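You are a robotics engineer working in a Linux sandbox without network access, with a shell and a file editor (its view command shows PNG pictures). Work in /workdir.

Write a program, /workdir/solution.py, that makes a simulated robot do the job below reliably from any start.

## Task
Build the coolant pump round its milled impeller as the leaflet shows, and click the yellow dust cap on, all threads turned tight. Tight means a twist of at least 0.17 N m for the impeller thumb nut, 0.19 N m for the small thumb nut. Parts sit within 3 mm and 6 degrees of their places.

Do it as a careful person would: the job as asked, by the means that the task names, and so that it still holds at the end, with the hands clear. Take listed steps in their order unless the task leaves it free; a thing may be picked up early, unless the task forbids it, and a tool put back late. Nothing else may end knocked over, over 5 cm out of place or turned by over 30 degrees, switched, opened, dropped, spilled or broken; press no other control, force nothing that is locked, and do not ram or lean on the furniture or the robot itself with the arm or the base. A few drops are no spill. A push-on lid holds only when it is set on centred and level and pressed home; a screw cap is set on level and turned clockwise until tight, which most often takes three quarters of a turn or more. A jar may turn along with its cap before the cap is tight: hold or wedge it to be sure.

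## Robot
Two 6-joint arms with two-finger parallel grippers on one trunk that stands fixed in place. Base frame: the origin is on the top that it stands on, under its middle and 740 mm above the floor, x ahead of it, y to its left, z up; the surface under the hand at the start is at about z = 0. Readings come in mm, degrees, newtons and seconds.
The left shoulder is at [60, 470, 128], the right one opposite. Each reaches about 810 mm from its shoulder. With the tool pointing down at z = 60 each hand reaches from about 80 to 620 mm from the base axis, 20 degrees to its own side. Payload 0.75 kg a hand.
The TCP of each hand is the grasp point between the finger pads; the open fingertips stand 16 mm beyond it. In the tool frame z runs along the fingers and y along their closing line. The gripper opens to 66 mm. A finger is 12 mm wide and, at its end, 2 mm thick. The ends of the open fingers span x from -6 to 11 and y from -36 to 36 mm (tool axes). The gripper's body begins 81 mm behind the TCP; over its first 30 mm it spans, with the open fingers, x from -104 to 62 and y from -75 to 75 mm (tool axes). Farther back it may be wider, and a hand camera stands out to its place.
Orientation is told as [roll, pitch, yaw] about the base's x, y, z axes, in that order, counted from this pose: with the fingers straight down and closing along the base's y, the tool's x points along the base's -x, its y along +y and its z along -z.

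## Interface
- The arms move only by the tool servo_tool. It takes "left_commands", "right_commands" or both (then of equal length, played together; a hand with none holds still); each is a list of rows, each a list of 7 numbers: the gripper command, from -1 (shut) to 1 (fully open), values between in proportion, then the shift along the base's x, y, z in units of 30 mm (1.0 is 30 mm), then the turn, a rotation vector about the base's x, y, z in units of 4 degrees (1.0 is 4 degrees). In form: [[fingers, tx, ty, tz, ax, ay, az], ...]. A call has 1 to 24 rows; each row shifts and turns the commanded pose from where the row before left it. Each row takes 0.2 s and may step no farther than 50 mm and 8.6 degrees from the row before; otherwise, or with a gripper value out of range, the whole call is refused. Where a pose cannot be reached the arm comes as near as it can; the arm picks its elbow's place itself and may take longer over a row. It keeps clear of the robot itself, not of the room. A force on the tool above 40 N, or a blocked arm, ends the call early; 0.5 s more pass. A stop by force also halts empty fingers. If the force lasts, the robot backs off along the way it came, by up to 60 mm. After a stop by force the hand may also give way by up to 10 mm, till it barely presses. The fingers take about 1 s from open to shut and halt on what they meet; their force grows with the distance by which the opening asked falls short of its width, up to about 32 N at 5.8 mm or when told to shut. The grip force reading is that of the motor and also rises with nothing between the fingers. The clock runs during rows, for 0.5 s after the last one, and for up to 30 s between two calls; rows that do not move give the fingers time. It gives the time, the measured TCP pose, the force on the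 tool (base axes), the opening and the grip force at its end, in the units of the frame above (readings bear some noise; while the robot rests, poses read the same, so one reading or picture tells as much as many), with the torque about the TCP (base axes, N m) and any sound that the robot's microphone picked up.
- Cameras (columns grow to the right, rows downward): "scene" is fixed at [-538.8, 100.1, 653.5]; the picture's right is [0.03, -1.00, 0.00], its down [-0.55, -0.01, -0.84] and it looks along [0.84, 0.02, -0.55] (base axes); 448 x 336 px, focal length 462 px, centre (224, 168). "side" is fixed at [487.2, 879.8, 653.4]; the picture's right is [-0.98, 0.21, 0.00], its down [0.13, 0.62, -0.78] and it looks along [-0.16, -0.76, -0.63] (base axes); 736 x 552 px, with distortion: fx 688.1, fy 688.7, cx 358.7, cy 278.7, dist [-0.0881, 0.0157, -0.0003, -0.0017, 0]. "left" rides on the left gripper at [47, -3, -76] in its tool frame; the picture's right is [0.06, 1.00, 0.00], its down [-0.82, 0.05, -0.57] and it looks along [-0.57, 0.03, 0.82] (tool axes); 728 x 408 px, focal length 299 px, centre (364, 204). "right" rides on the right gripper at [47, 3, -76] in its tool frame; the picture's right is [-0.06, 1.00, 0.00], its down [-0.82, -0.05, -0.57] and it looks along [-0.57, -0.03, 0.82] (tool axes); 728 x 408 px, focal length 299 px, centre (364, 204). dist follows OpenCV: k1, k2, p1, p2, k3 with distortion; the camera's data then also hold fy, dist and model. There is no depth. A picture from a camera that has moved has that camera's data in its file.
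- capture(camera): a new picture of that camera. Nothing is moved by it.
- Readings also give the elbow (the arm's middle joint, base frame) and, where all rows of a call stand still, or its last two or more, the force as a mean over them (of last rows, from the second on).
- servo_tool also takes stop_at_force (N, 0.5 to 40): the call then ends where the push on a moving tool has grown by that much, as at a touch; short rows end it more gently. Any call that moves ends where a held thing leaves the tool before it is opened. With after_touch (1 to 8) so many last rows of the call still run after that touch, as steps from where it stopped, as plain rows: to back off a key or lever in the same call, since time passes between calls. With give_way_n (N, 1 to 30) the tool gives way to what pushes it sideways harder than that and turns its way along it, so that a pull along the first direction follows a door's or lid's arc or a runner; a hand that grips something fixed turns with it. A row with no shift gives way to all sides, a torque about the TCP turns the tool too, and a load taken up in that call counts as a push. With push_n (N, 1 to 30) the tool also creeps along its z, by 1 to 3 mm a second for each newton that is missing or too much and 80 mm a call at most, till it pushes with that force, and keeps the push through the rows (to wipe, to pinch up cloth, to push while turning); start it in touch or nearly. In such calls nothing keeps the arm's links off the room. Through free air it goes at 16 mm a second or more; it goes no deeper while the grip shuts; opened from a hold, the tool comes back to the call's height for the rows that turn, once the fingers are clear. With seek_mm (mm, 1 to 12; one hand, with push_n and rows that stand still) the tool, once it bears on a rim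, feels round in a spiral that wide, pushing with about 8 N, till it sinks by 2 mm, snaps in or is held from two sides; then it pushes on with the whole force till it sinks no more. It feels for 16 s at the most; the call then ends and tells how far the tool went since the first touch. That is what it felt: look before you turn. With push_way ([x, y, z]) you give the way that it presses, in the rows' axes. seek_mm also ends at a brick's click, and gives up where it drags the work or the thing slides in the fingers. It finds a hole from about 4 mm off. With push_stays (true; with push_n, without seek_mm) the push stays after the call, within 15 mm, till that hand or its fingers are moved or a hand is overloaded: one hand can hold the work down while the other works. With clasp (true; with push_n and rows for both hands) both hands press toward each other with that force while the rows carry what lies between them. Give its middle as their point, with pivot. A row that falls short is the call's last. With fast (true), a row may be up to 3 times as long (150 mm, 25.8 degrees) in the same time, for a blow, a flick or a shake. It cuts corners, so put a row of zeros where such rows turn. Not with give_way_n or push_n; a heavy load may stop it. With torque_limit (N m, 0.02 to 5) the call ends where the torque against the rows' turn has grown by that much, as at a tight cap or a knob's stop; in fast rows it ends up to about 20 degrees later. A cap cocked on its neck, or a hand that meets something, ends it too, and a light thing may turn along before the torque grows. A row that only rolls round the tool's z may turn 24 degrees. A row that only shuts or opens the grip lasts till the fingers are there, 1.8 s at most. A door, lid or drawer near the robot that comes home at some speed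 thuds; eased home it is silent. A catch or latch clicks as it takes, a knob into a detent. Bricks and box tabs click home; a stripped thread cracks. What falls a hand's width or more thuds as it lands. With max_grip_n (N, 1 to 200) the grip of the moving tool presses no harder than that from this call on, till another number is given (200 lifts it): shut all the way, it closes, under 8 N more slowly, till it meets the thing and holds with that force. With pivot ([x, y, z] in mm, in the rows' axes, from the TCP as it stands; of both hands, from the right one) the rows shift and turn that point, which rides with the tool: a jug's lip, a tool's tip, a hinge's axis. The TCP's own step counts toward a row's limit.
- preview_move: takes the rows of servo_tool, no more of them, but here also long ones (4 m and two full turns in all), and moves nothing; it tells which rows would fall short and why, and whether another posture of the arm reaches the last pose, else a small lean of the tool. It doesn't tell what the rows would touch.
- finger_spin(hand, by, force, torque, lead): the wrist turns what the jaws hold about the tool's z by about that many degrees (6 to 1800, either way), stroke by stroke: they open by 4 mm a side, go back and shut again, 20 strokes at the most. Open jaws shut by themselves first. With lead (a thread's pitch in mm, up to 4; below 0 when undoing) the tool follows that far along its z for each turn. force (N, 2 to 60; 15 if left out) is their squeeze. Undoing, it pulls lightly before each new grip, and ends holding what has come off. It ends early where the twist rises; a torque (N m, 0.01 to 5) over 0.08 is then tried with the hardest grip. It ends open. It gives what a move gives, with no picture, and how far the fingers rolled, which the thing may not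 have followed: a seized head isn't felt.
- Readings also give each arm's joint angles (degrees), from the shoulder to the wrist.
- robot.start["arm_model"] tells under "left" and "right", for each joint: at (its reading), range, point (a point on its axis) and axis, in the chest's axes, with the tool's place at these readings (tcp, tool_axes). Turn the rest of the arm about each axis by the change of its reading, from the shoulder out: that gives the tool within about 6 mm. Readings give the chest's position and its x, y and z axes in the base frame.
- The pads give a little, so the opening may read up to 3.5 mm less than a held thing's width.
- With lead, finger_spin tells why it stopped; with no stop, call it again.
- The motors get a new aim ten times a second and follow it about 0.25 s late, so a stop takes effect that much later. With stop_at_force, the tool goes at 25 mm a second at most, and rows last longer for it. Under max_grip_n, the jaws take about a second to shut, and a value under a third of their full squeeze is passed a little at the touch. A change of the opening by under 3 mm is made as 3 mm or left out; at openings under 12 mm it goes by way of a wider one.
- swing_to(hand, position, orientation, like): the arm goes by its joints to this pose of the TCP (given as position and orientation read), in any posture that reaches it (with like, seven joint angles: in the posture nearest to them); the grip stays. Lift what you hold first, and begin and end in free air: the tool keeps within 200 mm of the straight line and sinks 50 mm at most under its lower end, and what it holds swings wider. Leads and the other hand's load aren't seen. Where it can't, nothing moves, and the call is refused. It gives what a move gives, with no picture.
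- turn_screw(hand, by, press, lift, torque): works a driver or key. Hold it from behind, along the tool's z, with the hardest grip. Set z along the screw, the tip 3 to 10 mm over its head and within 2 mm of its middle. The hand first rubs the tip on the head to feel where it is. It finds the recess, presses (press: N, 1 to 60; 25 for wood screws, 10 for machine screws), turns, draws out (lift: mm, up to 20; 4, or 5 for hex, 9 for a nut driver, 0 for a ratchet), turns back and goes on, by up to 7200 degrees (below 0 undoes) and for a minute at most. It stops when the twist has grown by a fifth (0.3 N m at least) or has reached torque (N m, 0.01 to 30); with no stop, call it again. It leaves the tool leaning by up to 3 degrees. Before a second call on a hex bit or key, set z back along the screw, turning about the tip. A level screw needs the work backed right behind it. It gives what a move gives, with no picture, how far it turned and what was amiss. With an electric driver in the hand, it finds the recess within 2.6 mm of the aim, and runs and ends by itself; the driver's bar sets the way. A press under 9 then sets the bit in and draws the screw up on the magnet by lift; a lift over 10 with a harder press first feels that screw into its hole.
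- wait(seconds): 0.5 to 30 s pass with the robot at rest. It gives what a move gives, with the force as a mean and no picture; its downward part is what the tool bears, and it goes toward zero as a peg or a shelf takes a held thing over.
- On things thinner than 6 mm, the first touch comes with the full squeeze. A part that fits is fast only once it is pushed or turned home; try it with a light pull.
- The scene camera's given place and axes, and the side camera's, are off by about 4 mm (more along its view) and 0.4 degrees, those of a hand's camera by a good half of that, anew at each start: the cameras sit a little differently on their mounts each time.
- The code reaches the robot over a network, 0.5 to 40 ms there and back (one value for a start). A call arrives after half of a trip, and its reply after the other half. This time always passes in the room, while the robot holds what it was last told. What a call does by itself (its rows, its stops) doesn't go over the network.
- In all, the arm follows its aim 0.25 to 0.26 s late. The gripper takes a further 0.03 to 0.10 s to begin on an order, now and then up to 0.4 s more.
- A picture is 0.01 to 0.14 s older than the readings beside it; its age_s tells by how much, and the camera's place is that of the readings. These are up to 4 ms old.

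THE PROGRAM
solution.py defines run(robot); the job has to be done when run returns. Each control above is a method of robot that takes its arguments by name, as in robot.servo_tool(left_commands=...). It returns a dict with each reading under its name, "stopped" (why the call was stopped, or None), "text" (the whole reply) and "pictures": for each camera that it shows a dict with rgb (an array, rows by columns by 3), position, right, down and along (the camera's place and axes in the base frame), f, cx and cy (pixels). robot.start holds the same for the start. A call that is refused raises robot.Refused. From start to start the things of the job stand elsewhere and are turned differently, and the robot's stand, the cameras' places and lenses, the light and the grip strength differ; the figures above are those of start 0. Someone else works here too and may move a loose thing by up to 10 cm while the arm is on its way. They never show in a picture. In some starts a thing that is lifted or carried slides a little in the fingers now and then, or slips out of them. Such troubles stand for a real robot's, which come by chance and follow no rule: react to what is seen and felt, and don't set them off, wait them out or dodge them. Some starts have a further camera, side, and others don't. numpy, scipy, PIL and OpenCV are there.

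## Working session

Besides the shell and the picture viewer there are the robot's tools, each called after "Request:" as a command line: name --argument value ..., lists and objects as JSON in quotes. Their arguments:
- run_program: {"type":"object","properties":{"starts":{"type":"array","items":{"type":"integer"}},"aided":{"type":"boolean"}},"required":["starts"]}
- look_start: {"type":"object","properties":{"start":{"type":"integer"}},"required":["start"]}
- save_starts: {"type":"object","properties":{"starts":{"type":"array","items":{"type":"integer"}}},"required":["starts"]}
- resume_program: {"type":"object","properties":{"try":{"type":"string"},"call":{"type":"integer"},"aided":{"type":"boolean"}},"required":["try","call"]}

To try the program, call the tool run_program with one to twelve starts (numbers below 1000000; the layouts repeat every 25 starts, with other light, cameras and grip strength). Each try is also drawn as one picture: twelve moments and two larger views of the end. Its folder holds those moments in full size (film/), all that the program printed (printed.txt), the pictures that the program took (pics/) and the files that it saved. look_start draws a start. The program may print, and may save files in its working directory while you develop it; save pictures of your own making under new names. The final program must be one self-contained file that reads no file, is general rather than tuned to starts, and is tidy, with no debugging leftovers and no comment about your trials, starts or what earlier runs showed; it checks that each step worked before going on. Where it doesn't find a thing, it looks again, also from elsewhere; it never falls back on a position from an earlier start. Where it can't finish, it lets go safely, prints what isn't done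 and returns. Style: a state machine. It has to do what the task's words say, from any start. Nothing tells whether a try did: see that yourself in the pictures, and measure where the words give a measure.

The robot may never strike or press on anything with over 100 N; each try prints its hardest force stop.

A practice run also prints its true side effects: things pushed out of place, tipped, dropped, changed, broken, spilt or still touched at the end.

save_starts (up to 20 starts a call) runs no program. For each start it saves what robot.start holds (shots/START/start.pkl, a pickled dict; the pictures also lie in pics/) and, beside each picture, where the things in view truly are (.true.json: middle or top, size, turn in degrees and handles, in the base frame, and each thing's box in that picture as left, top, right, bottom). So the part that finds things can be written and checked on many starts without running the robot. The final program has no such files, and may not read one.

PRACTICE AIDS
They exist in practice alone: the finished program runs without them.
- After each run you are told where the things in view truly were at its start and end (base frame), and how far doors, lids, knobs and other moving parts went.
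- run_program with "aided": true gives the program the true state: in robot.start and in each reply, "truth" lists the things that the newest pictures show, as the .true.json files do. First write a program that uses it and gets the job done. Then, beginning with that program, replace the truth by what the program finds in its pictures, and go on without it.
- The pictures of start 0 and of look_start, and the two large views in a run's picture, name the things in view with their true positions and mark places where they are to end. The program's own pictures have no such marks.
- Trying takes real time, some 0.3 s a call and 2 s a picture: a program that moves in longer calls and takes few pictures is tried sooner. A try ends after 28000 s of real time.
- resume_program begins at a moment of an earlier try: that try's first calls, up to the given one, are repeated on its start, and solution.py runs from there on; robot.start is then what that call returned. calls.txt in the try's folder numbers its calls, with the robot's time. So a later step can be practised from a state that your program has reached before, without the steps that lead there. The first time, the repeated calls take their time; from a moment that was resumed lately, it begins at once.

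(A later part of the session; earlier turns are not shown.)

```bash
cd /workdir && cat src/i_job.py
```

```text
# ----------------------------------------------------------------------- job

class GiveUp(Exception):
    """The job cannot be finished."""


class Job:
    """The state machine. Each state is a method that returns the next one."""

    def __init__(self, robot):
        self.robot, self.calibration = robot, Calibration()
        self.arms = [Arm(robot, hand, self.calibration) for hand in MOUNTS]
        self.room = Room(self.arms)
        self.planner, self.pedestal = Planner(self.arms, self.room), self.room.pedestal
        self.steps, self.tries, self.parked = list(STEPS), Counter(), []
        self.arm = self.thing = self.grasp = self.seat = self.last_place = None
        self.direct = False                 # whether the grasp serves for the seat
        self.turned, self.fast = 0.0, False  # how far a nut has been turned; whether it is tight, or the cap is home

    @property
    def step(self):
        return self.steps[0]

    def run(self, state=None):
        state = state or self.set_up
        try:
            while state:
                note_state(self, state)  #dbg
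                try:
                    state = state()
                except (Trouble, ValueError, self.robot.Refused) as trouble:
                    print(f"Trouble: {trouble}")
                    self.attempt("getting over trouble", 6)
                    state = self.recover
        except GiveUp as reason:
            print(f"Giving up: {reason}")
            self.stand_down()
        print("Not done: " + ", ".join(step.kind.name for step in self.steps) if self.steps else "The pump is built.")

    def attempt(self, what, limit):
        self.tries[what] += 1
        if self.tries[what] > limit:
            raise GiveUp(f"{what} has failed {limit} times")

    # Moving and looking

    def travel(self, arm, goal):
        """Goes to a pose or to angles, after parking the other arm."""
        for other in self.arms:
            if other is not arm:
                self.park(other)
        if arm in self.parked:
            self.parked.remove(arm)
            arm.adrift = True       # a stop of the other arm resets this one's aim too
        self.drive(arm, arm.angles_for(goal) if goal.ndim == 2 else goal)

    def drive(self, arm, angles):
        for _ in range(3):
            path = next(filter(arm.reaches, self.room.routes(arm, angles)), None)
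            if path is None:
                raise NoWay(f"the {arm.hand} arm finds no way")
            if arm.follow(path):
                return
            if arm.reply["stopped"]:
                arm.rise(arm.pose[2, 3] + 30)
        raise Trouble(f"the {arm.hand} arm does not get through")

    def park(self, arm):
        if arm not in self.parked:
            arm.opening = arm.opening if arm.load else arm.OPEN
            self.drive(arm, self.planner.parking(arm))
            self.parked.append(arm)

    def fixed_views(self):
        """New pictures of the fixed cameras, with both arms out of the way."""
        for arm in self.arms:
            self.park(arm)
        return [Picture(self.robot.capture(camera=name)["pictures"][name])
                for name in ("scene", "side") if name in self.robot.start["pictures"]]

    def look_round(self, hints):
        """A hand's picture of a piece of the table that has not been searched yet, if there is one."""
        arm, angles = self.planner.lookout(hints)
        if arm:
            self.travel(arm, angles)
            return arm.look()

    def see_pedestal(self, arm, picture, reach=0, least=0.33, if_hidden=False):
        """Improves the calibration by a picture of the pedestal. Tells whether it was seen about where expected."""
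        shape, T = self.pedestal.kind.shape, inverse(picture.camera) @ self.calibration.pedestal()
        screens = [(arm.load.kind.shape, inverse(arm.mount) @ arm.held)] if arm.load else []
        screens += [(self.step.kind.shape, T @ self.seat)] if not arm.load and self.seat is not None else []
        if reach < 20 and picture.visible_edges(shape, T, screens)[4].sum() < 18:
            note("  pedestal hidden")  #dbg
            return if_hidden
        if reach > 10:
            spread = (30, 30, 10, 5, 5, 8)
            fit = picture.search(shape, T, spread, reach, range(-6, 7, 3), screens)
            for _ in range(2):
                finer = picture.fit(shape, fit.T, spread, (10, 6, 4, 2.5, 1.5, 1.5), screens)
                fit = max(fit, finer, key=lambda f: f.worth)
        else:
            fit = picture.fit(shape, T, (5, 5, 5, 2, 2, 2), screens=screens)
            if reach:
                wider = picture.search(shape, T, (5, 5, 5, 2, 2, 2), reach, screens=screens)
                fit = max(fit, wider, key=lambda f: f.worth)
        seen = fit.share > least and fit.count > 15 and self.calibration.learn(arm, fit, 60)
        note(f"  pedestal {seen} share {fit.share:.2f} n {fit.count:.0f}", step_between(T, fit.T), level=0 if not seen else 1 if reach else 2)  #dbg
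        self.pedestal.T = self.calibration.pedestal()
        return seen

    def track_pedestal(self, arm, picture):
        """Like see_pedestal, for a pedestal that may have been pushed since it was last seen."""
        self.calibration.pedestal_nudged()
        if self.see_pedestal(arm, picture, 15):
            return True
        self.calibration.pedestal_anew(self.pedestal.T)
        return self.see_pedestal(arm, picture, 80, least=0.4)

    def see_load(self, arm, picture):
        """Finds how the load sits in the fingers. Tells whether the picture bears that out, as far as it shows it."""
        fit = fit_in_hand(picture, arm.load, arm.held, arm.mount, self.room.hiding(picture))
        note(f"  load share {fit.share:.2f}", step_between(arm.held, arm.mount @ fit.T), "w", arm.width, level=1 if norm(step_between(arm.held, arm.mount @ fit.T)) < 3 and fit.share > 0.5 else 0)  #dbg
        arm.held, arm.load.likeness = arm.mount @ fit.T, max(fit.share, 0.75)
        return fit.share > 0.25 or fit.count < 15

    def see_seated(self, picture):
        """Where a picture shows the step's part at its seat or above it, if it does."""
        kind, back = self.step.kind, inverse(picture.camera)
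        seat, screens = self.pedestal.T @ self.seat, self.room.hiding(picture)
        spread = (1, 1, 1.5, 1.5, 1.5, 3 if kind.period else 0.1)
        fits = [picture.fit(kind.shape, back @ seat @ pose(UP * height), spread, (4, 2.5, 1.5, 1.5), screens)
                for height in np.arange(0, self.step.entry + 3, 3)]
        fit = max(fits, key=lambda f: f.worth + 0.08 * (f is fits[0]))
        note(f" CHECK {kind.name} share {fit.share:.2f} n {fit.count:.0f}", step_between(back @ seat, fit.T), "seat", fits[0].share, "others", max(f.share for f in fits[2:]))  #dbg
        return picture.camera @ fit.T if fit.share > 0.45 else None

    def sink(self, arm, T, point, least=1.0):
        """Creeps till a point of the tool is as at pose T, going down by least at any rate."""
        way = arm.miss(T, point)
        way[2] = min(way[2], -least)
        if not arm.creep(way):
            raise Trouble("the hand was stopped on its way down")

    def over_seat(self, height):
        """The tool's pose with the load that high above its seat."""
        return self.calibration.pedestal() @ pose(UP * height) @ self.seat @ inverse(self.arm.held)

    def off_seat(self):
        """How far the load's foot lies from its seat."""
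        return -self.arm.miss(self.over_seat(0), self.arm.held[:3, 3])

    def lower(self, way_left, slow_above, push):
        """Creeps down, by short steps at either end, till the hand pushes that hard or something snaps.

        way_left tells how far the load has to go; it is steered sideways only above slow_above.
        """
        arm, limit = self.arm, np.clip(self.arm.push, 2, 6) + push      # the joints' friction reads as a push
        for _ in range(40):
            way = way_left()
            if arm.push > limit or way[2] > 4 or arm.snapped:
                break
            down = 3 if -way[2] > slow_above - 4 else np.clip(-way[2] - 3, 3, 6)
            whole = arm.creep(np.r_[way[:2] * (-way[2] > slow_above), -down])
            note("  lower", down, -way_left() @ rot_z(arm.angles[0]), arm.reply[arm.hand + "_ft_force"], level=1 if arm.push > limit else 2)  #dbg
            if not whole:
                break

    def take_hold(self):
        """Shuts the fingers on the chosen thing. Tells whether they hold something of its width."""
        arm, thing, kind = self.arm, self.thing, self.step.kind
        arm.grip(0, kind.squeeze)
        arm.snapped = False
        if abs(arm.width - thing.kind.width + 1) > 4:
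            note("  wrong width", arm.width)  #dbg
            return False
        self.room.forget(thing)
        self.room.pins_left, thing.in_holder = self.room.pins_left - thing.in_holder, False
        arm.load, arm.held, thing.likeness = thing, inverse(arm.pose) @ thing.T, 0.75
        arm.held[1, 3] -= carry(arm.held @ self.grasp, TIP)[1]
        arm.held, self.grasp, thing.kind = arm.held @ thing.kind.lie, inverse(thing.kind.lie) @ self.grasp, kind
        self.see_load(arm, arm.look())
        return True

    def let_go(self, opening):
        arm = self.arm
        arm.ease()
        arm.load = None
        arm.grip(opening)
        arm.rise(max(arm.pose[2, 3] + 40, 150 * (norm(arm.pose[:2, 3] - self.pedestal.T[:2, 3]) < 100)))

    # States

    def set_up(self):
        pictures = {name: Picture(data) for name, data in self.robot.start["pictures"].items()}
        board = find_leaflet([picture for name, picture in pictures.items() if name not in MOUNTS])
        note("leaflet", board[:2, 3], bearing(board[:3, 0]))  #dbg
        self.room.add_leaflet(board)
        for arm in self.arms:
            if arm.hand in pictures and arm.width > arm.OPEN - 5:
                arm.find_mount(pictures[arm.hand])
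        return self.find_mounts

    def find_mounts(self):
        """A hand whose picture has not shown its fingers well looks at them again, over other parts of the table."""
        for arm in self.arms:
            while arm.view is None:
                self.attempt("finding the fingers", 6)
                self.travel(arm, self.planner.parking(arm, 15 * self.tries["finding the fingers"]))
                arm.find_mount(arm.look())
        return self.find_pedestal

    def find_pedestal(self):
        self.attempt("finding the pedestal", 5)
        self.pedestal.T, self.room.searched[:] = None, False
        pictures = self.fixed_views()
        while all(pictures):
            found = [thing for picture in pictures
                     for thing in sightings(picture, [self.pedestal.kind], self.room.fixtures)]
            if found:
                self.pedestal.T = max(found, key=lambda thing: thing.likeness).T
                self.calibration.pedestal_anew(self.pedestal.T)
                for picture in pictures:
                    self.room.observe(picture)
                return self.calibrate
            self.room.observe(pictures[0])
            pictures = [self.look_round([(np.array([250, 0]), 250, 1)])]
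        return self.find_pedestal

    def calibrate(self):
        """Each arm looks at the pedestal from three sides; once it knows its errors, one side will do."""
        for arm in [arm for arm in self.arms if not arm.calibrated] or [self.arm]:
            good, wanted = 0, 1 if arm.calibrated else 3
            for angles in self.planner.pedestal_views(arm):
                self.travel(arm, angles)
                picture = arm.look()
                good += self.see_pedestal(arm, picture, 15 if good else 60, least=0.4)
                if good == wanted:
                    break
            else:
                self.calibration.arm_anew(arm)
                return self.find_pedestal
            arm.calibrated = True
            self.room.observe(arm.mounted(picture))
            note("offsets", arm.hand, self.calibration.errors(arm)[0], self.calibration.state[36:])  #dbg
        return self.carry_on

    def carry_on(self):
        """Takes up the step where it was left."""
        if self.arm and self.arm.load:
            return self.align
        return self.find if self.seat is None else self.check

    def next_step(self):
        self.tries.clear()
        self.last_place, self.seat, self.turned, self.fast = None, None, 0.0, False
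        return self.find if self.steps else self.finish

    def find(self):
        """Chooses the likeliest of the parts that the step may need."""
        things = [thing for thing in self.room.things if thing.kind.upright is self.step.kind]
        if not things:
            return self.search
        near = self.arm.pose[:2, 3] if self.arm and self.last_place is not None else np.zeros(2)
        self.thing = max(things, key=lambda thing: thing.worth - norm(thing.T[:2, 3] - near) / 500)
        return self.approach

    def search(self):
        """Looks over the table, first with the fixed cameras, till the step's part is seen."""
        self.attempt(f"finding the {self.step.kind.name}", 6)
        room, kind = self.room, self.step.kind
        room.searched[:] = False
        hints = [(self.pedestal.T[:3, 3], 330, 1)]
        hints += [(place, 120, 4) for place in (self.last_place, room.lost.get(kind)) if place is not None]
        hints += [(thing.T[:3, 3], 40, 20) for thing in room.things
                  if thing.kind.colours == kind.colours and thing.scale < 0.7]
        pictures = self.fixed_views()
        while all(pictures):
            for picture in pictures:
                room.observe(picture)
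            if any(thing.kind.upright is kind for thing in room.things):
                return self.find
            pictures = [self.look_round(hints)]
        room.mirages.clear()
        room.lose(kind, room.lost.get(kind))
        return self.search

    def approach(self):
        """Hovers by the part till a picture confirms it and the best grasp lies straight ahead."""
        kind, hover = self.step.kind, None
        self.attempt(f"getting to the {kind.name}", 16)
        self.last_place = self.thing.T[:3, 3]
        for _ in range(4):
            plan = self.planner.plan(self.thing, self.step, self.arm if hover is not None else None)
            if plan is None:
                break
            arm, self.grasp, self.direct = plan
            note(f" plan {arm.hand} lean {np.degrees(np.arcsin(self.grasp[2, 0])):.0f} direct {self.direct}", arm.angles_for(self.thing.T @ self.grasp), self.thing.T[:3, 3], level=1 if hover is not None else 0)  #dbg
            T = self.thing.T @ self.grasp
            if hover is not None and arm is self.arm and norm(step_between(hover, T)) < 20:
                if arm.reaches(arm.angles_for(np.array([T @ pose(-30 * UP), T, *lift_off(T)]))):
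                    return self.pick
                self.planner.banned.append((arm, T))
                continue
            self.arm, hover, arm.opening = arm, T, arm.OPEN
            try:
                self.travel(arm, self.planner.hover(arm, self.thing, T))
            except NoWay:
                self.planner.banned.append((arm, T))
                return self.approach
            seen = [thing for thing in self.room.observe(arm.look())
                    if thing.kind.upright is kind and thing.likeness > thing.kind.least_share]
            if not seen:
                self.planner.banned.append((arm, T))
                break
            if self.thing not in seen and self.thing in self.room.things:
                self.room.dismiss(self.thing)
            self.thing = min(seen, key=lambda thing: norm(thing.T[:3, 3] - self.thing.T[:3, 3]))
        else:
            return self.approach
        self.room.dismiss(self.thing)
        return self.find

    def pick(self):
        arm, thing, kind = self.arm, self.thing, self.thing.kind
        self.attempt(f"gripping the {kind.name}", 10)
        tip, deep = tip_for(kind), kind.deep

        def short_of_grasp(distance):
            return thing.T @ self.grasp @ pose(-distance * UP)

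        arm.opening = opening_for(kind)
        arm.glide(short_of_grasp(deep + 32))
        arm.glide(short_of_grasp(deep + 22))
        self.sink(arm, short_of_grasp(deep + 10), tip)
        picture = arm.look()
        start = inverse(picture.camera) @ thing.T
        spread = (2, 2, 0.5, 2, 2, 0.1) if kind is PIN else (5, 5, 1.5, 0.4, 0.4, 5 if kind.period else 0.1)
        fit = picture.search(kind.shape, start, spread, 6, screens=self.room.hiding(picture))
        note(f"  spot share {fit.share:.2f}", step_between(start, fit.T), level=1)  #dbg
        if fit.share < kind.least_share:
            self.planner.banned.append((arm, short_of_grasp(0)))
            return self.approach
        thing.T = picture.camera @ fit.T if kind is PIN else level(picture.camera @ fit.T)
        for distance in (deep + 3, deep / 2 + 1, 2.5, 0.3):
            self.sink(arm, short_of_grasp(distance), tip, 0.3)
        note("  at grasp", step_between(short_of_grasp(0), arm.pose), level=1)  #dbg
        if norm(arm.miss(short_of_grasp(0), tip)) > 3.5 or not self.take_hold():
            arm.grip(opening_for(kind))
            arm.glide(short_of_grasp(deep + 30))
            return self.approach
        for T in lift_off(arm.pose):
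            arm.glide(T, 8)
        self.see_load(arm, arm.look())
        return self.align if self.direct else self.set_down

    def set_down(self):
        """Puts the load on a free piece of the table, to take it anew from there."""
        arm = self.arm
        self.attempt(f"moving the {self.step.kind.name}", 7)
        thing, (_, place) = arm.load, self.planner.resting_place(arm, self.step, arm.held)
        if place is None:
            raise GiveUp("there is no free place on the table")
        self.seat = None
        self.travel(arm, pose(UP * 50) @ place @ inverse(arm.held))
        self.see_load(arm, arm.look())
        arm.glide(pose(UP * 22) @ place @ inverse(arm.held))
        self.lower(lambda: -UP * carry(arm.pose @ arm.held, thing.kind.rim)[:, 2].min(), 50, 6)
        T = arm.pose @ arm.held
        note("  set down at", T[:3, 3], "tilt", tilt_of(T), "lean", tilt_of(arm.pose @ pose(axes=DOWN)), arm.angles, arm.push)  #dbg
        middle = carry(T, UP * thing.kind.height / 2)
        thing.T = pose(middle * [1, 1, 0], level(T)[:3, :3] if thing.kind.period else None)
        self.let_go(arm.width + 18)
        self.room.things.append(thing)
        self.thing = thing
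        return self.approach

    def align(self):
        """Brings the load just over what guides it, watching the pedestal on the way down."""
        arm, step = self.arm, self.step
        self.attempt(f"lining up the {step.kind.name}", 10)
        costs = self.planner.seat_costs(arm, step, inverse(arm.held)[None], elbow=35)[0]
        if costs.min() > NEVER / 2 or step.pitch and abs(arm.held[2, 2]) < np.cos(np.radians(4)):
            return self.set_down
        self.seat = step.seats[costs.argmin()]
        high = max(step.entry + 40, STUD_TOP + 20 - self.seat[2, 3])
        self.travel(arm, self.planner.overview(arm, self.over_seat(high)))
        picture = arm.look()
        if not self.see_load(arm, picture):
            return self.set_down
        if not self.track_pedestal(arm, picture):
            return self.find_pedestal
        if norm(self.off_seat()[:2]) > 12:
            self.travel(arm, self.over_seat(high))
        arm.glide(self.over_seat(step.entry + 28))
        arm.glide(self.over_seat(step.entry + 20))
        for height in (14, 9, 5, 2):
            self.sink(arm, self.over_seat(step.entry + height), arm.held[:3, 3])
            if height < 10:
                picture = arm.look()
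                if height == 5:
                    self.see_load(arm, picture)
                if not self.see_pedestal(arm, picture, 8 * (height == 9), if_hidden=True):
                    return self.back_off
            note("  off", height, (self.off_seat() - UP * (step.entry + height)) @ rot_z(arm.angles[0]), rotvec((arm.pose @ inverse(self.over_seat(0)))[:3, :3]), level=1 if height == 2 else 2)  #dbg
        near_enough = 1.15 + 0.1 * self.tries[f"lining up the {step.kind.name}"]
        return self.insert if norm(self.off_seat()[:2]) < near_enough else self.back_off

    def back_off(self):
        self.arm.rise(self.over_seat(self.step.entry + 38)[2, 3], 6)
        return self.align

    def insert(self):
        """Lowers the load to where it rests; if it catches on a rim, the hand feels round for the way in."""
        arm, step = self.arm, self.step
        slack = min(3.2, (step.entry - step.rest) / 2 + 0.3)
        for last in (False, True):
            self.lower(lambda: -self.off_seat() + UP * step.rest, step.entry - step.rest, step.push)
            aside = norm(self.off_seat()[:2])
            if self.off_seat()[2] < step.rest + slack and aside < 5:
                self.fast = arm.snapped
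                return self.screw if step.pitch else self.press if step.kind is CAP and not self.fast else self.release
            if last or step.kind is PIN and aside > 1.8:
                return self.back_off
            arm.seek(step.push + 4)
            note("  sought", self.off_seat(), arm.reply[arm.hand + "_ft_force"], [l[:300] for l in arm.reply["text"].splitlines() if not l.startswith(("left_", "right_", "time", "chest"))])  #dbg

    def screw(self):
        """Turns a nut down, stroke by stroke and slowly toward the end, till it is tight."""
        arm, step, kind = self.arm, self.step, self.step.kind
        arm.load, thread = None, 360 * step.rest / step.pitch
        arm.ease(0.5)
        for _ in range(40):
            start, easy = arm.angles[5], thread - 60 - self.turned
            by, pace = (easy, 23) if easy > 5 else (100, 5)
            free = arm.twist(max(min(by, 150 - start), 0), pace, torque_limit=0.12)
            self.turned += arm.angles[5] - start
            note(f"  stroke {self.turned:.0f} tip", carry(inverse(self.pedestal.T @ self.seat) @ arm.pose, tip_for(kind)), f"j6 {arm.angles[5]:.0f} w {arm.width} Tq {arm.torque:.2f}", arm.reply[arm.hand + "_ft_force"], arm.slack, level=1)  #dbg
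            if abs(arm.width - kind.width + 1) > 4:
                raise Trouble(f"the fingers have lost the {kind.name}")
            if (not free or arm.torque > 0.12) and self.tighten():
                self.fast = True
                return self.release
            strayed = norm(carry(inverse(self.pedestal.T @ self.seat) @ arm.pose, tip_for(kind))[:2]) > 4
            if not free or strayed or arm.angles[5] > 140:
                self.regrip(max(step.rest * (1 - self.turned / thread), 0))
        raise GiveUp(f"the {kind.name} does not get tight")

    def regrip(self, height):
        """Winds the open hand back and takes a nut that stands that high above its seat, upright and on its axis."""
        arm, kind = self.arm, self.step.kind
        arm.ease()
        arm.grip(kind.width + 9)
        arm.twist(-150 - arm.angles[5])
        place = carry(self.pedestal.T @ self.seat, UP * (height + kind.grip_z))
        tip = (tip_for(kind) + TIP) / 2 if self.tries["tightening"] else tip_for(kind)  # farther from the pads' edge
        T = pose(place, righting(-arm.pose[:3, 2]) @ arm.pose[:3, :3]) @ pose(-tip)
        for aside, above, lean in ((1.8, 2.5, 1.5), (3, 4, 3), (3.5, 4.5, 3), (4.5, 6, 4)):
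            way = arm.miss(T, tip)
            if norm(way[:2]) < aside and abs(way[2]) < above and norm(step_between(arm.pose, T)[3:]) < lean:
                arm.ease(0.3)
                return arm.grip(0)
            arm.glide(T)
            note("  recentre", way, arm.miss(T, tip_for(kind)), level=1)  #dbg
        raise Trouble(f"the hand has strayed from the {kind.name}")

    def tighten(self):
        """Turns on in small steps while the twist grows. Tells whether it has reached its mark.

        The mark allows for the wrist's friction and some more, less each time the fingers have slid close to it.
        """
        arm, last, most = self.arm, 0.0, 0.0
        mark = self.step.tight + max(0.08 - 0.01 * self.tries["tightening"], 0.05)
        for count in range(16):
            if arm.angles[5] > 165:
                break
            arm.twist(2.5)
            twist, last = (arm.torque + last) / 2, arm.torque
            note(f"  tighten j6 {arm.angles[5]:.1f} Tq {arm.torque:.3f}", level=1)  #dbg
            if twist > mark:
                print(f"Tight: {self.step.kind.name}, {twist:.2f} N m, {self.turned / 360:.1f} turns")
                return True
            most = max(most, twist)
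            if count > 3 and twist < max(0.07, most - 0.08):
                break
        self.tries["tightening"] += most > self.step.tight
        return False

    def press(self):
        """Lets the cap go and pushes it home with the shut fingertips."""
        arm, kind = self.arm, self.step.kind
        note("  cap rests", self.off_seat())  #dbg
        top = carry(self.pedestal.T @ self.seat, UP * kind.height)
        self.let_go(let_go_at(kind))
        if not arm.snapped:
            arm.grip(0)
            arm.glide(shifted(arm.pose, top + 18 * UP - carry(arm.pose, TIP)))
            self.lower(lambda: top - carry(arm.pose, TIP), 6, 29)
        self.fast = arm.snapped or carry(arm.pose, TIP)[2] < top[2] + 2.3
        return self.release

    def release(self):
        self.let_go(let_go_at(self.step.kind))
        return self.check

    def check(self):
        """Looks whether the part sits on its seat; where it doesn't seem to, looks again from elsewhere."""
        arm, step, kind = self.arm, self.step, self.step.kind
        tracked, seated, places = False, False, []
        for angles in [None, *self.planner.pedestal_views(arm)[:3]]:
            if angles is not None:
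                arm.opening = arm.OPEN
                self.travel(arm, angles)
            picture = arm.look()
            tracked = self.track_pedestal(arm, picture)
            T = self.see_seated(picture) if tracked else None
            if T is not None:
                places.append(T)
                seated = T[2, 3] < self.seat[2, 3] + 3.5
            if seated or len(places) == 2:
                break
        if not places:
            if not tracked:
                return self.find_pedestal
            self.room.lose(kind, self.pedestal.T[:3, 3])
            self.seat, self.fast = None, False
            return self.find
        note_truth(self)  #dbg
        if not seated or (step.pitch or kind is CAP) and not self.fast:
            self.thing.T = places[-1 if seated else 0]
            return self.retake
        if kind is CAP and arm.snapped:
            print("The cap has clicked on.")
        whole = self.pedestal.kind
        whole.shape = whole.shape.joined(kind.shape, bearing(self.seat[:3, 0]), self.seat[2, 3], self.seat[:2, 3], 0.5)
        self.steps.pop(0)
        return self.next_step

    def retake(self):
        """Grips a part anew that is on the pedestal but not home."""
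        arm, kind = self.arm, self.step.kind
        self.attempt(f"seating the {kind.name}", 4)
        T, deep = self.thing.T @ self.grasp, kind.deep
        arm.opening, self.fast = let_go_at(kind) + 2, False
        self.travel(arm, shifted(T, UP * max(deep + 35, 150 - T[2, 3])))
        self.see_pedestal(arm, arm.look(), 15)
        arm.glide(shifted(T, UP * (deep + 20)))
        for height in (deep + 10, deep + 3, deep / 2 + 1, 2.5, 0.3):
            self.sink(arm, shifted(T, UP * height), tip_for(kind), 0.3)
        return self.insert if self.take_hold() else self.release

    def recover(self):
        """Gets the hand into free air after trouble, and starts the step over."""
        for arm in self.arms:
            if arm.load and arm.width < 0.4 * arm.load.kind.width:
                self.room.lose(arm.load.kind, arm.pose[:3, 3])
                arm.load = None
                if norm(arm.pose[:2, 3] - self.pedestal.T[:2, 3]) > 110:
                    self.seat = None
            if arm not in self.parked:
                if not arm.load:
                    arm.grip(max(arm.opening, arm.width + 8))
                arm.rise(max(arm.pose[2, 3] + 20, 150))
        if self.pedestal.T is None or not all(arm.calibrated for arm in self.arms):
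            return self.find_mounts
        return self.carry_on

    def finish(self):
        for arm in self.arms:
            self.park(arm)

    def stand_down(self):
        """Puts down what is held and clears the hands, as far as that can be done."""
        self.tries.clear()
        for action in [self.set_down] * bool(self.arm and self.arm.load) + [self.recover, self.finish]:
            with contextlib.suppress(Trouble, GiveUp, ValueError, self.robot.Refused):
                action()


def run(robot):
    Job(robot).run()
```

```bash
cd /workdir && tail -70 runs/048_start42007/log.txt | cut -c1-220; ls runs/048_start42007
```

```text
1 [517]   sees dowel-holder 64,-184 0.86/0.4, inlet-cover 259,-142 0.80/0.3, small-nut 83,-266 0.83/0.4, small-nut 321,-59 0.83/0.3, small-nut -59,-203 0.82/0.4, dust-cap -38,-103 0.73/0.4
3 [517]   route gap 100 ends [100. 100.]
1 [521]   sees casing-casing 582,50 0.82/1.0, inlet-cover 263,-146 0.81/0.8, small-nut 328,-62 0.77/0.8
0 [521] == find casing t=0
0 [521] == approach casing t=0
0 [521] == find casing t=0
0 [521] == search casing t=0
3 [521]   route gap 100 ends [100. 100.]
2 [524]   pin share 0.60 n 22 scale 0.39
2 [524]   pin share 0.53 n 22 scale 0.39
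1 [524]   sees dowel-holder 64,-184 0.86/0.4, inlet-cover 259,-142 0.80/0.3, small-nut 83,-266 0.83/0.4, small-nut -59,-203 0.82/0.4, small-nut 321,-59 0.81/0.3, dust-cap -38,-103 0.74/0.4
3 [524]   route gap 100 ends [100. 100.]
1 [528]   sees inlet-cover 263,-146 0.82/0.8, small-nut 328,-62 0.80/0.8
3 [528]   route gap 100 ends [100. 100.]
1 [531]   sees inlet-cover 264,-145 0.81/0.7, small-nut 87,-266 0.68/0.6, small-nut 328,-60 0.57/0.7
3 [531]   route gap 100 ends [100. 100.]
2 [534]   pin share 0.16 n 22 scale 0.56
2 [534]   pin share 0.19 n 22 scale 0.56
1 [534]   sees dowel-holder 70,-182 0.83/0.6
3 [534]   route gap 100 ends [100. 100.]
3 [536]   route gap 100 ends [100. 100.]
1 [540]   sees inlet-cover 262,-144 0.80/0.9, dust-cap -35,-101 0.93/1.0, small-nut 327,-60 0.84/0.9, small-nut 85,-265 0.68/0.7, small-nut -57,-202 0.64/0.9
3 [540]   route gap 100 ends [100. 100.]
3 [542]   route gap 100 ends [100. 100.]
1 [546]   sees small-nut 329,-59 0.81/0.6
3 [546]   route gap 100 ends [100. 100.]
3 [548]   route gap 100 ends [100. 100.]
2 [552]   pin share 0.41 n 22 scale 0.94
2 [552]   pin share 0.24 n 22 scale 0.94
1 [552]   sees dowel-holder 68,-184 0.89/0.9, small-nut 328,-58 0.80/0.7, small-nut 86,-265 0.79/1.1, small-nut -56,-202 0.75/1.1
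3 [552]   route gap 100 ends [100. 100.]
3 [554]   route gap 100 ends [100. 100.]
1 [558]   sees 
3 [558]   route gap 82 ends [100. 100.]
1 [562]   sees 
3 [562]   route gap 87 ends [100. 100.]
1 [565]   sees 
3 [565]   route gap 100 ends [100. 100.]
3 [567]   route gap 92 ends [100.   91.7]
1 [571]   sees inlet-cover 265,-145 0.86/0.8, small-nut 329,-60 0.85/0.8, dust-cap -31,-104 0.80/0.6
3 [571]   route gap 92 ends [ 89.5 100. ]
3 [573]   route gap 100 ends [100. 100.]
1 [577]   sees 
3 [577]   route gap 100 ends [100. 100.]
3 [579]   route gap 51 ends [100.   52.8]
1 [584]   sees small-nut -56,-201 0.77/1.1
3 [584]   route gap 49 ends [53.9 86.4]
1 [589]   sees 
3 [589]   route gap 87 ends [ 86.3 100. ]
3 [591]   route gap 100 ends [100. 100.]
1 [595]   sees inlet-cover 264,-146 0.81/0.6, small-nut 328,-61 0.81/0.7
3 [595]   route gap 87 ends [100. 100.]
1 [598]   sees 
3 [598]   route gap 100 ends [100. 100.]
3 [600]   route gap 100 ends [100. 100.]
2 [604]   pin share 0.23 n 22 scale 0.98
2 [604]   pin share 0.40 n 22 scale 0.98
1 [604]   sees dowel-holder 68,-184 0.83/1.0, inlet-cover 263,-144 0.75/1.1, dust-cap -34,-101 0.87/0.8, small-nut -56,-202 0.81/0.9, small-nut 86,-265 0.79/1.2
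3 [604]   route gap 100 ends [100. 100.]
3 [606]   route gap 100 ends [100. 100.]
1 [610]   sees 
3 [610]   route gap 100 ends [100. 100.]
3 [612]   route gap 83 ends [100. 100.]
2 [616]   pin share 0.13 n 12 scale 0.73
2 [616]   pin share 0.26 n 22 scale 0.73
1 [616]   sees dust-cap -35,-102 0.90/0.8, dowel-holder 66,-185 0.79/0.7, small-nut -57,-203 0.85/0.9
0 [616] == search casing t=0
-1 [616] Giving up: finding the casing has failed 6 times
3 [618]   route gap 82 ends [100. 100.]
-1 [620] Not done: casing, inlet cover, small thumb nut, small thumb nut, small thumb nut, dust cap
calls.txt
cams.pkl
ck_0.pkl
ck_110.pkl
ck_122.pkl
ck_136.pkl
ck_137.pkl
ck_144.pkl
ck_157.pkl
ck_170.pkl
ck_183.pkl
ck_195.pkl
ck_207.pkl
ck_208.pkl
ck_212.pkl
ck_225.pkl
ck_237.pkl
ck_246.pkl
ck_247.pkl
ck_254.pkl
ck_267.pkl
ck_279.pkl
ck_296.pkl
ck_297.pkl
ck_301.pkl
ck_314.pkl
ck_326.pkl
ck_328.pkl
ck_38.pkl
ck_383.pkl
ck_384.pkl
ck_388.pkl
ck_51.pkl
ck_63.pkl
ck_82.pkl
ck_83.pkl
ck_97.pkl
film
film.png
joints.pkl
log.txt
pics
printed.txt
solution.py
```

```bash
cd /workdir && grep -n "casing" runs/048_start42007/log.txt | cut -c1-200 | head -50
```

```text
11:1 [7]   sees dowel-holder 65,-182 0.85/0.4, inlet-cover 259,-142 0.79/0.3, casing-casing 494,93 0.77/0.3, impeller-impeller 535,378 0.85/0.3, small-nut 83,-266 0.83/0.4, small-nut 321,-59 0.83/0.3,
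30:1 [31]   sees casing-casing 502,88 0.88/0.7, small-nut 328,-62 0.86/0.9
38:1 [37]   sees casing-casing 502,88 0.85/1.2, shaft-seal 388,273 0.69/1.9, impeller-nut 403,180 0.56/1.6
84:1 [86]   sees inlet-cover 259,-142 0.80/0.3, dowel-holder 65,-182 0.84/0.4, casing-casing 494,93 0.77/0.3, impeller-impeller 535,379 0.88/0.3, small-nut 83,-266 0.83/0.4, small-nut 321,-59 0.82/0.3
290:1 [300]   sees casing-casing 501,89 0.86/1.3, impeller-nut 403,179 0.56/1.9
336:0 [384] == next_step casing t=0
337:0 [384] == find casing t=0
338:0 [384] == approach casing t=0
341:1 [387]   sees casing-casing 501,88 0.86/1.4
343:0 [388] == pick casing t=0
345:0 [392] == approach casing t=0
349:0 [395] == find casing t=0
350:0 [395] == search casing t=0
354:1 [398]   sees dowel-holder 64,-184 0.85/0.4, inlet-cover 259,-142 0.80/0.3, casing-casing 574,56 0.76/0.3, small-nut 83,-266 0.83/0.4, small-nut -59,-203 0.82/0.4, small-nut 321,-59 0.82/0.3, dus
355:0 [398] == find casing t=0
356:0 [398] == approach casing t=0
357:0 [398] == find casing t=0
358:0 [398] == search casing t=0
363:1 [403]   sees casing-casing 582,47 0.81/1.0, inlet-cover 263,-146 0.82/0.8, small-nut 328,-62 0.79/0.8
364:0 [403] == find casing t=0
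365:0 [403] == approach casing t=0
366:0 [403] == find casing t=0
367:0 [403] == search casing t=0
428:0 [513] == search casing t=0
432:1 [516]   sees dowel-holder 64,-184 0.87/0.4, inlet-cover 259,-142 0.80/0.3, casing-casing 574,56 0.76/0.3, small-nut 83,-266 0.83/0.4, small-nut -59,-203 0.82/0.4, small-nut 321,-59 0.82/0.3, dus
433:0 [516] == find casing t=0
434:0 [516] == approach casing t=0
435:0 [516] == find casing t=0
436:0 [516] == search casing t=0
441:1 [521]   sees casing-casing 582,50 0.82/1.0, inlet-cover 263,-146 0.81/0.8, small-nut 328,-62 0.77/0.8
442:0 [521] == find casing t=0
443:0 [521] == approach casing t=0
444:0 [521] == find casing t=0
445:0 [521] == search casing t=0
505:0 [616] == search casing t=0
506:-1 [616] Giving up: finding the casing has failed 6 times
508:-1 [620] Not done: casing, inlet cover, small thumb nut, small thumb nut, small thumb nut, dust cap
```

```bash
cd /workdir && cat src/c_parts.py | sed -n 1,248p
```

```text
# --------------------------------------------------------------------- parts

MOUNTS = {"left": pose([47, -3, -76], rot([-28.08, -26.44, 83.63])),      # the hand cameras in the tool frame
          "right": pose([47, 3, -76], rot([-26.86, -28.51, 90.21]))}
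TIP = np.array([3.7, 0.0, 15.5])        # the middle between the fingertips in the tool frame


def finger_points(points, width, side):
    return (np.array(points, float) + [0, width / 2, 0]) * [1, side, 1]


def fingers_shape(width):
    shape = Shape()
    for side in (-1, 1):
        shape.line(*finger_points([(8.5, 2.2, 16), (17.86, 21.7, -30)], width, side), 14)
        shape.line(*finger_points([(8.5, -0.04, 15.6), (-1, -0.14, 15.45)], width, side), 8)
        shape.line(*finger_points([(-1.2, -0.09, 15), (-21.38, 5.57, -40)], width, side), 14)
    return shape


def finger_outlines(width):
    blade = [(8.5, 2.2, 16), (8.6, 0, 15.6), (-1.2, -0.1, 15.4), (-32.4, 8.7, -70), (-32.4, 90, -70), (21.9, 30.2, -50)]
    knee = [(25.5, 14, -40), (25.5, 90, -40), (-32.4, 200, -70), (-32.4, 14, -70)]
    return [finger_points(points, width, side) for points in (blade, knee) for side in (-1, 1)]


def hand_balls(width):
    """Balls (x, y, z, radius) that fill the hand."""
    balls = [(x, y, -95, 20) for x in (-14, 14) for y in (-57, -28, 0, 28, 57)]
    balls += [(-78, 0, -110, 31), (-45, 0, -115, 22), (48, 0, -86, 17), (0, 0, -135, 35), (0, 0, -175, 35)]
    for z in (14.5, 11, 6, 0, -8, -17, -27, -38, -50, -64):
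        back, front, inner, outer = (np.interp(-z, (-15.5, 30, 48), run) for run in
                                     ((-1.2, -17.7, -25), (8.6, 17.9, 25), (0, 4.7, 6.5), (2.2, 21.7, 27)))
        radius = (outer - inner) / 2
        balls += [(x, side * (width / 2 + inner + radius), z, radius) for side in (-1, 1)
                  for x in np.linspace(back + 0.7 * radius, front - 0.7 * radius, 3)]
    return np.array(balls, float)


AXIS = (0, 0)
STUDS, STUD_CIRCLE, STUD_TOP = (90, 210, 330), 53.0, 101.0
HOLES, HOLE_CIRCLE = (150, 270), 52.0
PLATE, SHAFT_TOP = 39.0, 98.7
POCKETS, POCKET_FLOOR = (-25.0, 25.0), 4.0      # where the pins stand in their holder


def rectangle(x, y, z):
    return [(x, y, z), (-x, y, z), (-x, -y, z), (x, -y, z)]


def pedestal_shape():
    shape = Shape()
    shape.outline(rectangle(62, 64, PLATE), 14)
    shape.outline(rectangle(62, 64, 25), 6, 0.3)
    shape.outline(rectangle(79.5, 66.8, 6), 6, 0.3)
    shape.box(AXIS, 0, 62, 64, 25, PLATE)
    shape.box(AXIS, 0, 79.5, 66.8, 0, 6)
    for angle in HOLES:
        shape.circle(polar(HOLE_CIRCLE, angle), 4.2, PLATE, 10)
    for angle in STUDS:
        shape.wall(polar(STUD_CIRCLE, angle), 2.76, PLATE, STUD_TOP - 1, 8)
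        shape.circle(polar(STUD_CIRCLE, angle), 2.0, STUD_TOP - 0.2, 6, 0.7)
    shape.wall(AXIS, 5.9, PLATE, 57, 3)
    shape.circle(AXIS, 5.9, PLATE, 10, 0.5)
    shape.circle(AXIS, 5.9, 57, 10, 0.5)
    shape.wall(AXIS, 5.55, 57, 78, 3, 0.3)
    shape.wall(AXIS, 3.93, 78, SHAFT_TOP - 1, 3)
    shape.circle(AXIS, 3.0, SHAFT_TOP, 8)
    return shape


def ring_shape(radius, bore, foot, top, chamfer, rim=None):
    shape = Shape()
    shape.circle(AXIS, rim or radius, top - chamfer, 28)
    shape.circle(AXIS, bore, top, 16)
    shape.circle(AXIS, bore, foot, 16)
    shape.circle(AXIS, radius, foot + chamfer, 28, 0.5)
    shape.wall(AXIS, radius, foot + chamfer, top - chamfer, 2, bore=bore)
    return shape


def pin_shape():
    shape = Shape()
    shape.wall(AXIS, 3.95, 1, 39, 10)
    shape.circle(AXIS, 2.85, 40, 10)
    shape.circle(AXIS, 3.95, 1, 12, 0.7)
    return shape


def holder_shape():
    shape = Shape()
    shape.outline(rectangle(45, 18, 20), 10)
    shape.outline(rectangle(45, 18, 0), 6, 0.4)
    shape.box(AXIS, 0, 45, 18, 0, 20)
    for x in POCKETS:
        shape.circle((x, 0), 4.8, 20, 10, 0.3)
    return shape


def impeller_shape():
    shape = Shape()
    shape.circle(AXIS, 28, 2, 36, 0.7)
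    shape.circle(AXIS, 10.5, 31, 24)
    shape.outline([polar(5.95, angle, 31) for angle in range(0, 360, 60)], 4)
    shape.wall(AXIS, 28, 0, 2, 0)
    shape.wall(AXIS, 22, 2, 11, 0)
    shape.wall(AXIS, 10.5, 22, 31, 2, 0.5, bore=5)
    shape.wall(AXIS, 10.5, 11, 22, 0)
    return shape


def impeller_nut_shape():
    shape = Shape()
    shape.circle(AXIS, 10.9, 0, 24)
    for radius, foot, top, count in ((10.9, 0, 11.6, 3), (8, 11.6, 17.2, 0), (3, 17.2, 20.4, 0)):
        shape.wall(AXIS, radius, foot, top, count)
        shape.circle(AXIS, radius, top, int(2 * radius) + 4, 0.6)
    return shape


def eared_shape(ears, bore, top):
    """A disc with rounded ears, each given by its angle, reach, half width and hole."""
    shape, radius = Shape(), 38.0
    for (angle, reach, half, hole), (later, _, later_half, _) in zip(ears, ears[1:] + ears[:1]):
        arc = (angle + np.degrees(np.arcsin(half / radius)),
               angle + (later - angle) % 360 - np.degrees(np.arcsin(later_half / radius)))
        for z, count, weight in ((top, 8, 1.0), (0, 6, 0.4)):
            shape.circle(polar(reach, angle), half, z, count, weight, (angle - 90, angle + 90))
            shape.circle(AXIS, radius, z, 2 + int((arc[1] - arc[0]) / 12), weight, arc)
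            for side in (polar(half, angle + 90), polar(half, angle - 90)):
                shape.line(polar(37, angle, z) + side, polar(reach, angle, z) + side, count // 2, weight)
        shape.circle(polar(reach, angle), hole, top, 8)
        shape.wall(polar(reach, angle), half, 0, top, int(top // 12), 0.5, bore=hole)
        shape.box(polar((reach - hole + 35) / 2, angle), angle, (reach - hole - 35) / 2, half, 0, top)
    shape.wall(AXIS, radius, 0, top, int(top // 12), 0.5, bore=bore)
    return shape


def casing_shape():
    ears = [(angle, STUD_CIRCLE, 9.5, 3.5) for angle in STUDS] + [(angle, HOLE_CIRCLE, 9.0, 4.55) for angle in HOLES]
    shape = eared_shape(sorted(ears), 30, 40)
    shape.circle(AXIS, 30, 40, 30)
    shape.circle(AXIS, 30, 0, 20, 0.4)
    shape.box(polar(60, 30), 30, 22, 7, 13, 27)
    return shape


def cover_shape():
    shape = eared_shape([(angle, STUD_CIRCLE, 9.5, 3.5) for angle in STUDS], 12.75, 8)
    shape.wall(AXIS, 17.5, 8, 37.5, 4, 0.5, bore=12.75)
    shape.circle(AXIS, 17.5, 8, 16, 0.3)
    shape.circle(AXIS, 16.9, 38, 20, 0.5)
    shape.circle(AXIS, 12.75, 38, 20)
    return shape


def cap_shape():
    shape = Shape()
    shape.circle(AXIS, 20.4, 12, 36)
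    shape.circle(AXIS, 20.4, 0, 36, 0.6)
    shape.wall(AXIS, 20.4, 0, 12, 2)
    return shape


def underside_shape(bore, collar=None, height=0):
    """What only a fallen part shows: the mouth of its bore, and its collar."""
    shape = Shape()
    shape.circle(AXIS, bore, 0, 12 + int(bore * 1.5))
    if collar:
        shape.circle(AXIS, collar, 0, 16 + int(collar))
    if height:
        shape.circle(AXIS, collar, height, 16, 0.5)
        shape.wall(AXIS, collar, 0, height, 1, bore=bore)
    return shape


def leaflet_shape():
    """The leaflet's board; it stands on its lower edge and faces -y."""
    shape = Shape()
    shape.outline([(210, 0, 0), (-210, 0, 0), (-210, 0, 306), (210, 0, 306)], 16)
    return shape


TABLE, WHITE, BLACK, YELLOW, GREEN, BLUE = range(6)


class Kind:
    """A kind of part: its looks, its size and where the fingertips take it."""

    def __init__(self, name, shape, colours, radius, height, period=0, width=0, grip_z=0, squeeze=200, weight=0.2,
                 mirrors=False):
        self.name, self.shape, self.colours, self.radius, self.height = name, shape, colours, radius, height
        self.period = period        # the turn after which it looks the same; 0 for a round part
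        self.width, self.grip_z, self.squeeze, self.weight = width, grip_z, squeeze, weight
        self.deep = height - grip_z                             # how far the fingertips go past its top
        self.upright, self.lie, self.fallen = self, pose(), []  # a fallen kind is its upright kind at pose lie
        self.rim, self.totter, self.reversible = np.zeros((1, 3)), 0, False
        self.mirrors = mirrors                                  # whether it may take on the table's colour

    def may_fall(self, tilts, grip_z, totter, underside=None, mirrors=False, width=None):
        """Adds the kinds of thing that a round part is when it rests tilted that far; then it may mirror the table.

        Let go at a tilt of up to totter, it comes to stand again. A part with no underside stands on either end.
        """
        shape = self.shape.joined(underside or Shape())
        self.rim, self.totter, self.reversible = np.vstack([self.rim, shape.points]), totter, not underside
        for tilt in tilts:
            other, axes = copy.copy(self), rot([0, tilt, 0])
            low, high = (self.rim @ axes.T).min(0), (self.rim @ axes.T).max(0)
            other.lie = pose([-(low[0] + high[0]) / 2, 0, -low[2]], axes)
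            other.shape = Tipped(shape, other.lie)
            other.radius, other.height = max(high[:2] - low[:2]) / 2, high[2] - low[2]
            other.period = 0 if tilt == 180 else 180 if tilt == 90 and self.reversible else 360
            other.grip_z, other.deep, other.mirrors, other.width = grip_z, 16, mirrors, width or self.width
            self.fallen.append(other)

    @property
    def least_share(self):
        """How much of its edges a close picture has to bear out."""
        return 0.25 if self.mirrors else 0.41

    def balls(self):
        size = min(self.radius, self.height / 2)
        return np.array([(*polar(self.radius - size, angle, z), size) for angle in range(0, 360, 60)
                         for z in {size, self.height - size}])


SEAL = Kind("shaft seal", ring_shape(13.9, 6.3, 0, 9, 0.55), [BLACK], 14, 9, width=28, grip_z=2.5, squeeze=12)
SPACER = Kind("bronze spacer", ring_shape(10.35, 6.2, 0, 9, 0.65), [YELLOW, WHITE], 10.5, 9, width=21, grip_z=2.5)
PIN = Kind("dowel pin", pin_shape(), [WHITE], 4, 40, width=8, grip_z=26, mirrors=True)
IMPELLER = Kind("impeller", impeller_shape(), [WHITE], 28, 31, 60, width=19.5, grip_z=23, weight=0.5)
IMPELLER_NUT = Kind("impeller thumb nut", impeller_nut_shape(), [BLACK], 11, 21, width=22, grip_z=3.5)
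CASING = Kind("casing", casing_shape(), [BLUE], 64, 40, 360, width=8, grip_z=29, weight=3.5)
COVER = Kind("inlet cover", cover_shape(), [WHITE], 62.5, 38, 120, width=35, grip_z=22, weight=2.5)
NUT = Kind("small thumb nut", ring_shape(12.2, 3.2, 5.0, 16, 0.4, 11.9), [YELLOW, WHITE], 12.5, 16,
           width=25, grip_z=7.5)
CAP = Kind("dust cap", cap_shape(), [YELLOW], 20.5, 13, width=41, grip_z=4, squeeze=12)
HOLDER = Kind("dowel holder", holder_shape(), [WHITE], 48, 20, 180)
LOOSE = (SEAL, SPACER, IMPELLER, IMPELLER_NUT, CASING, COVER, NUT, CAP, HOLDER)
SEAL.may_fall([90], 4.5, 30)
SPACER.may_fall([90], 4.5, 30)
PIN.may_fall([90, 33], 26, 0, mirrors=True)
IMPELLER.may_fall([124], 2, 50, underside_shape(5.6, 28), mirrors=True, width=56)
IMPELLER_NUT.may_fall([90, 120], 5.8, 30, underside_shape(4.2))
NUT.may_fall([46, 90, 180], 10.5, 10, underside_shape(3.3, 7.65, 4.5))
CAP.may_fall([90, 180], 6, 30, underside_shape(17.75))
```

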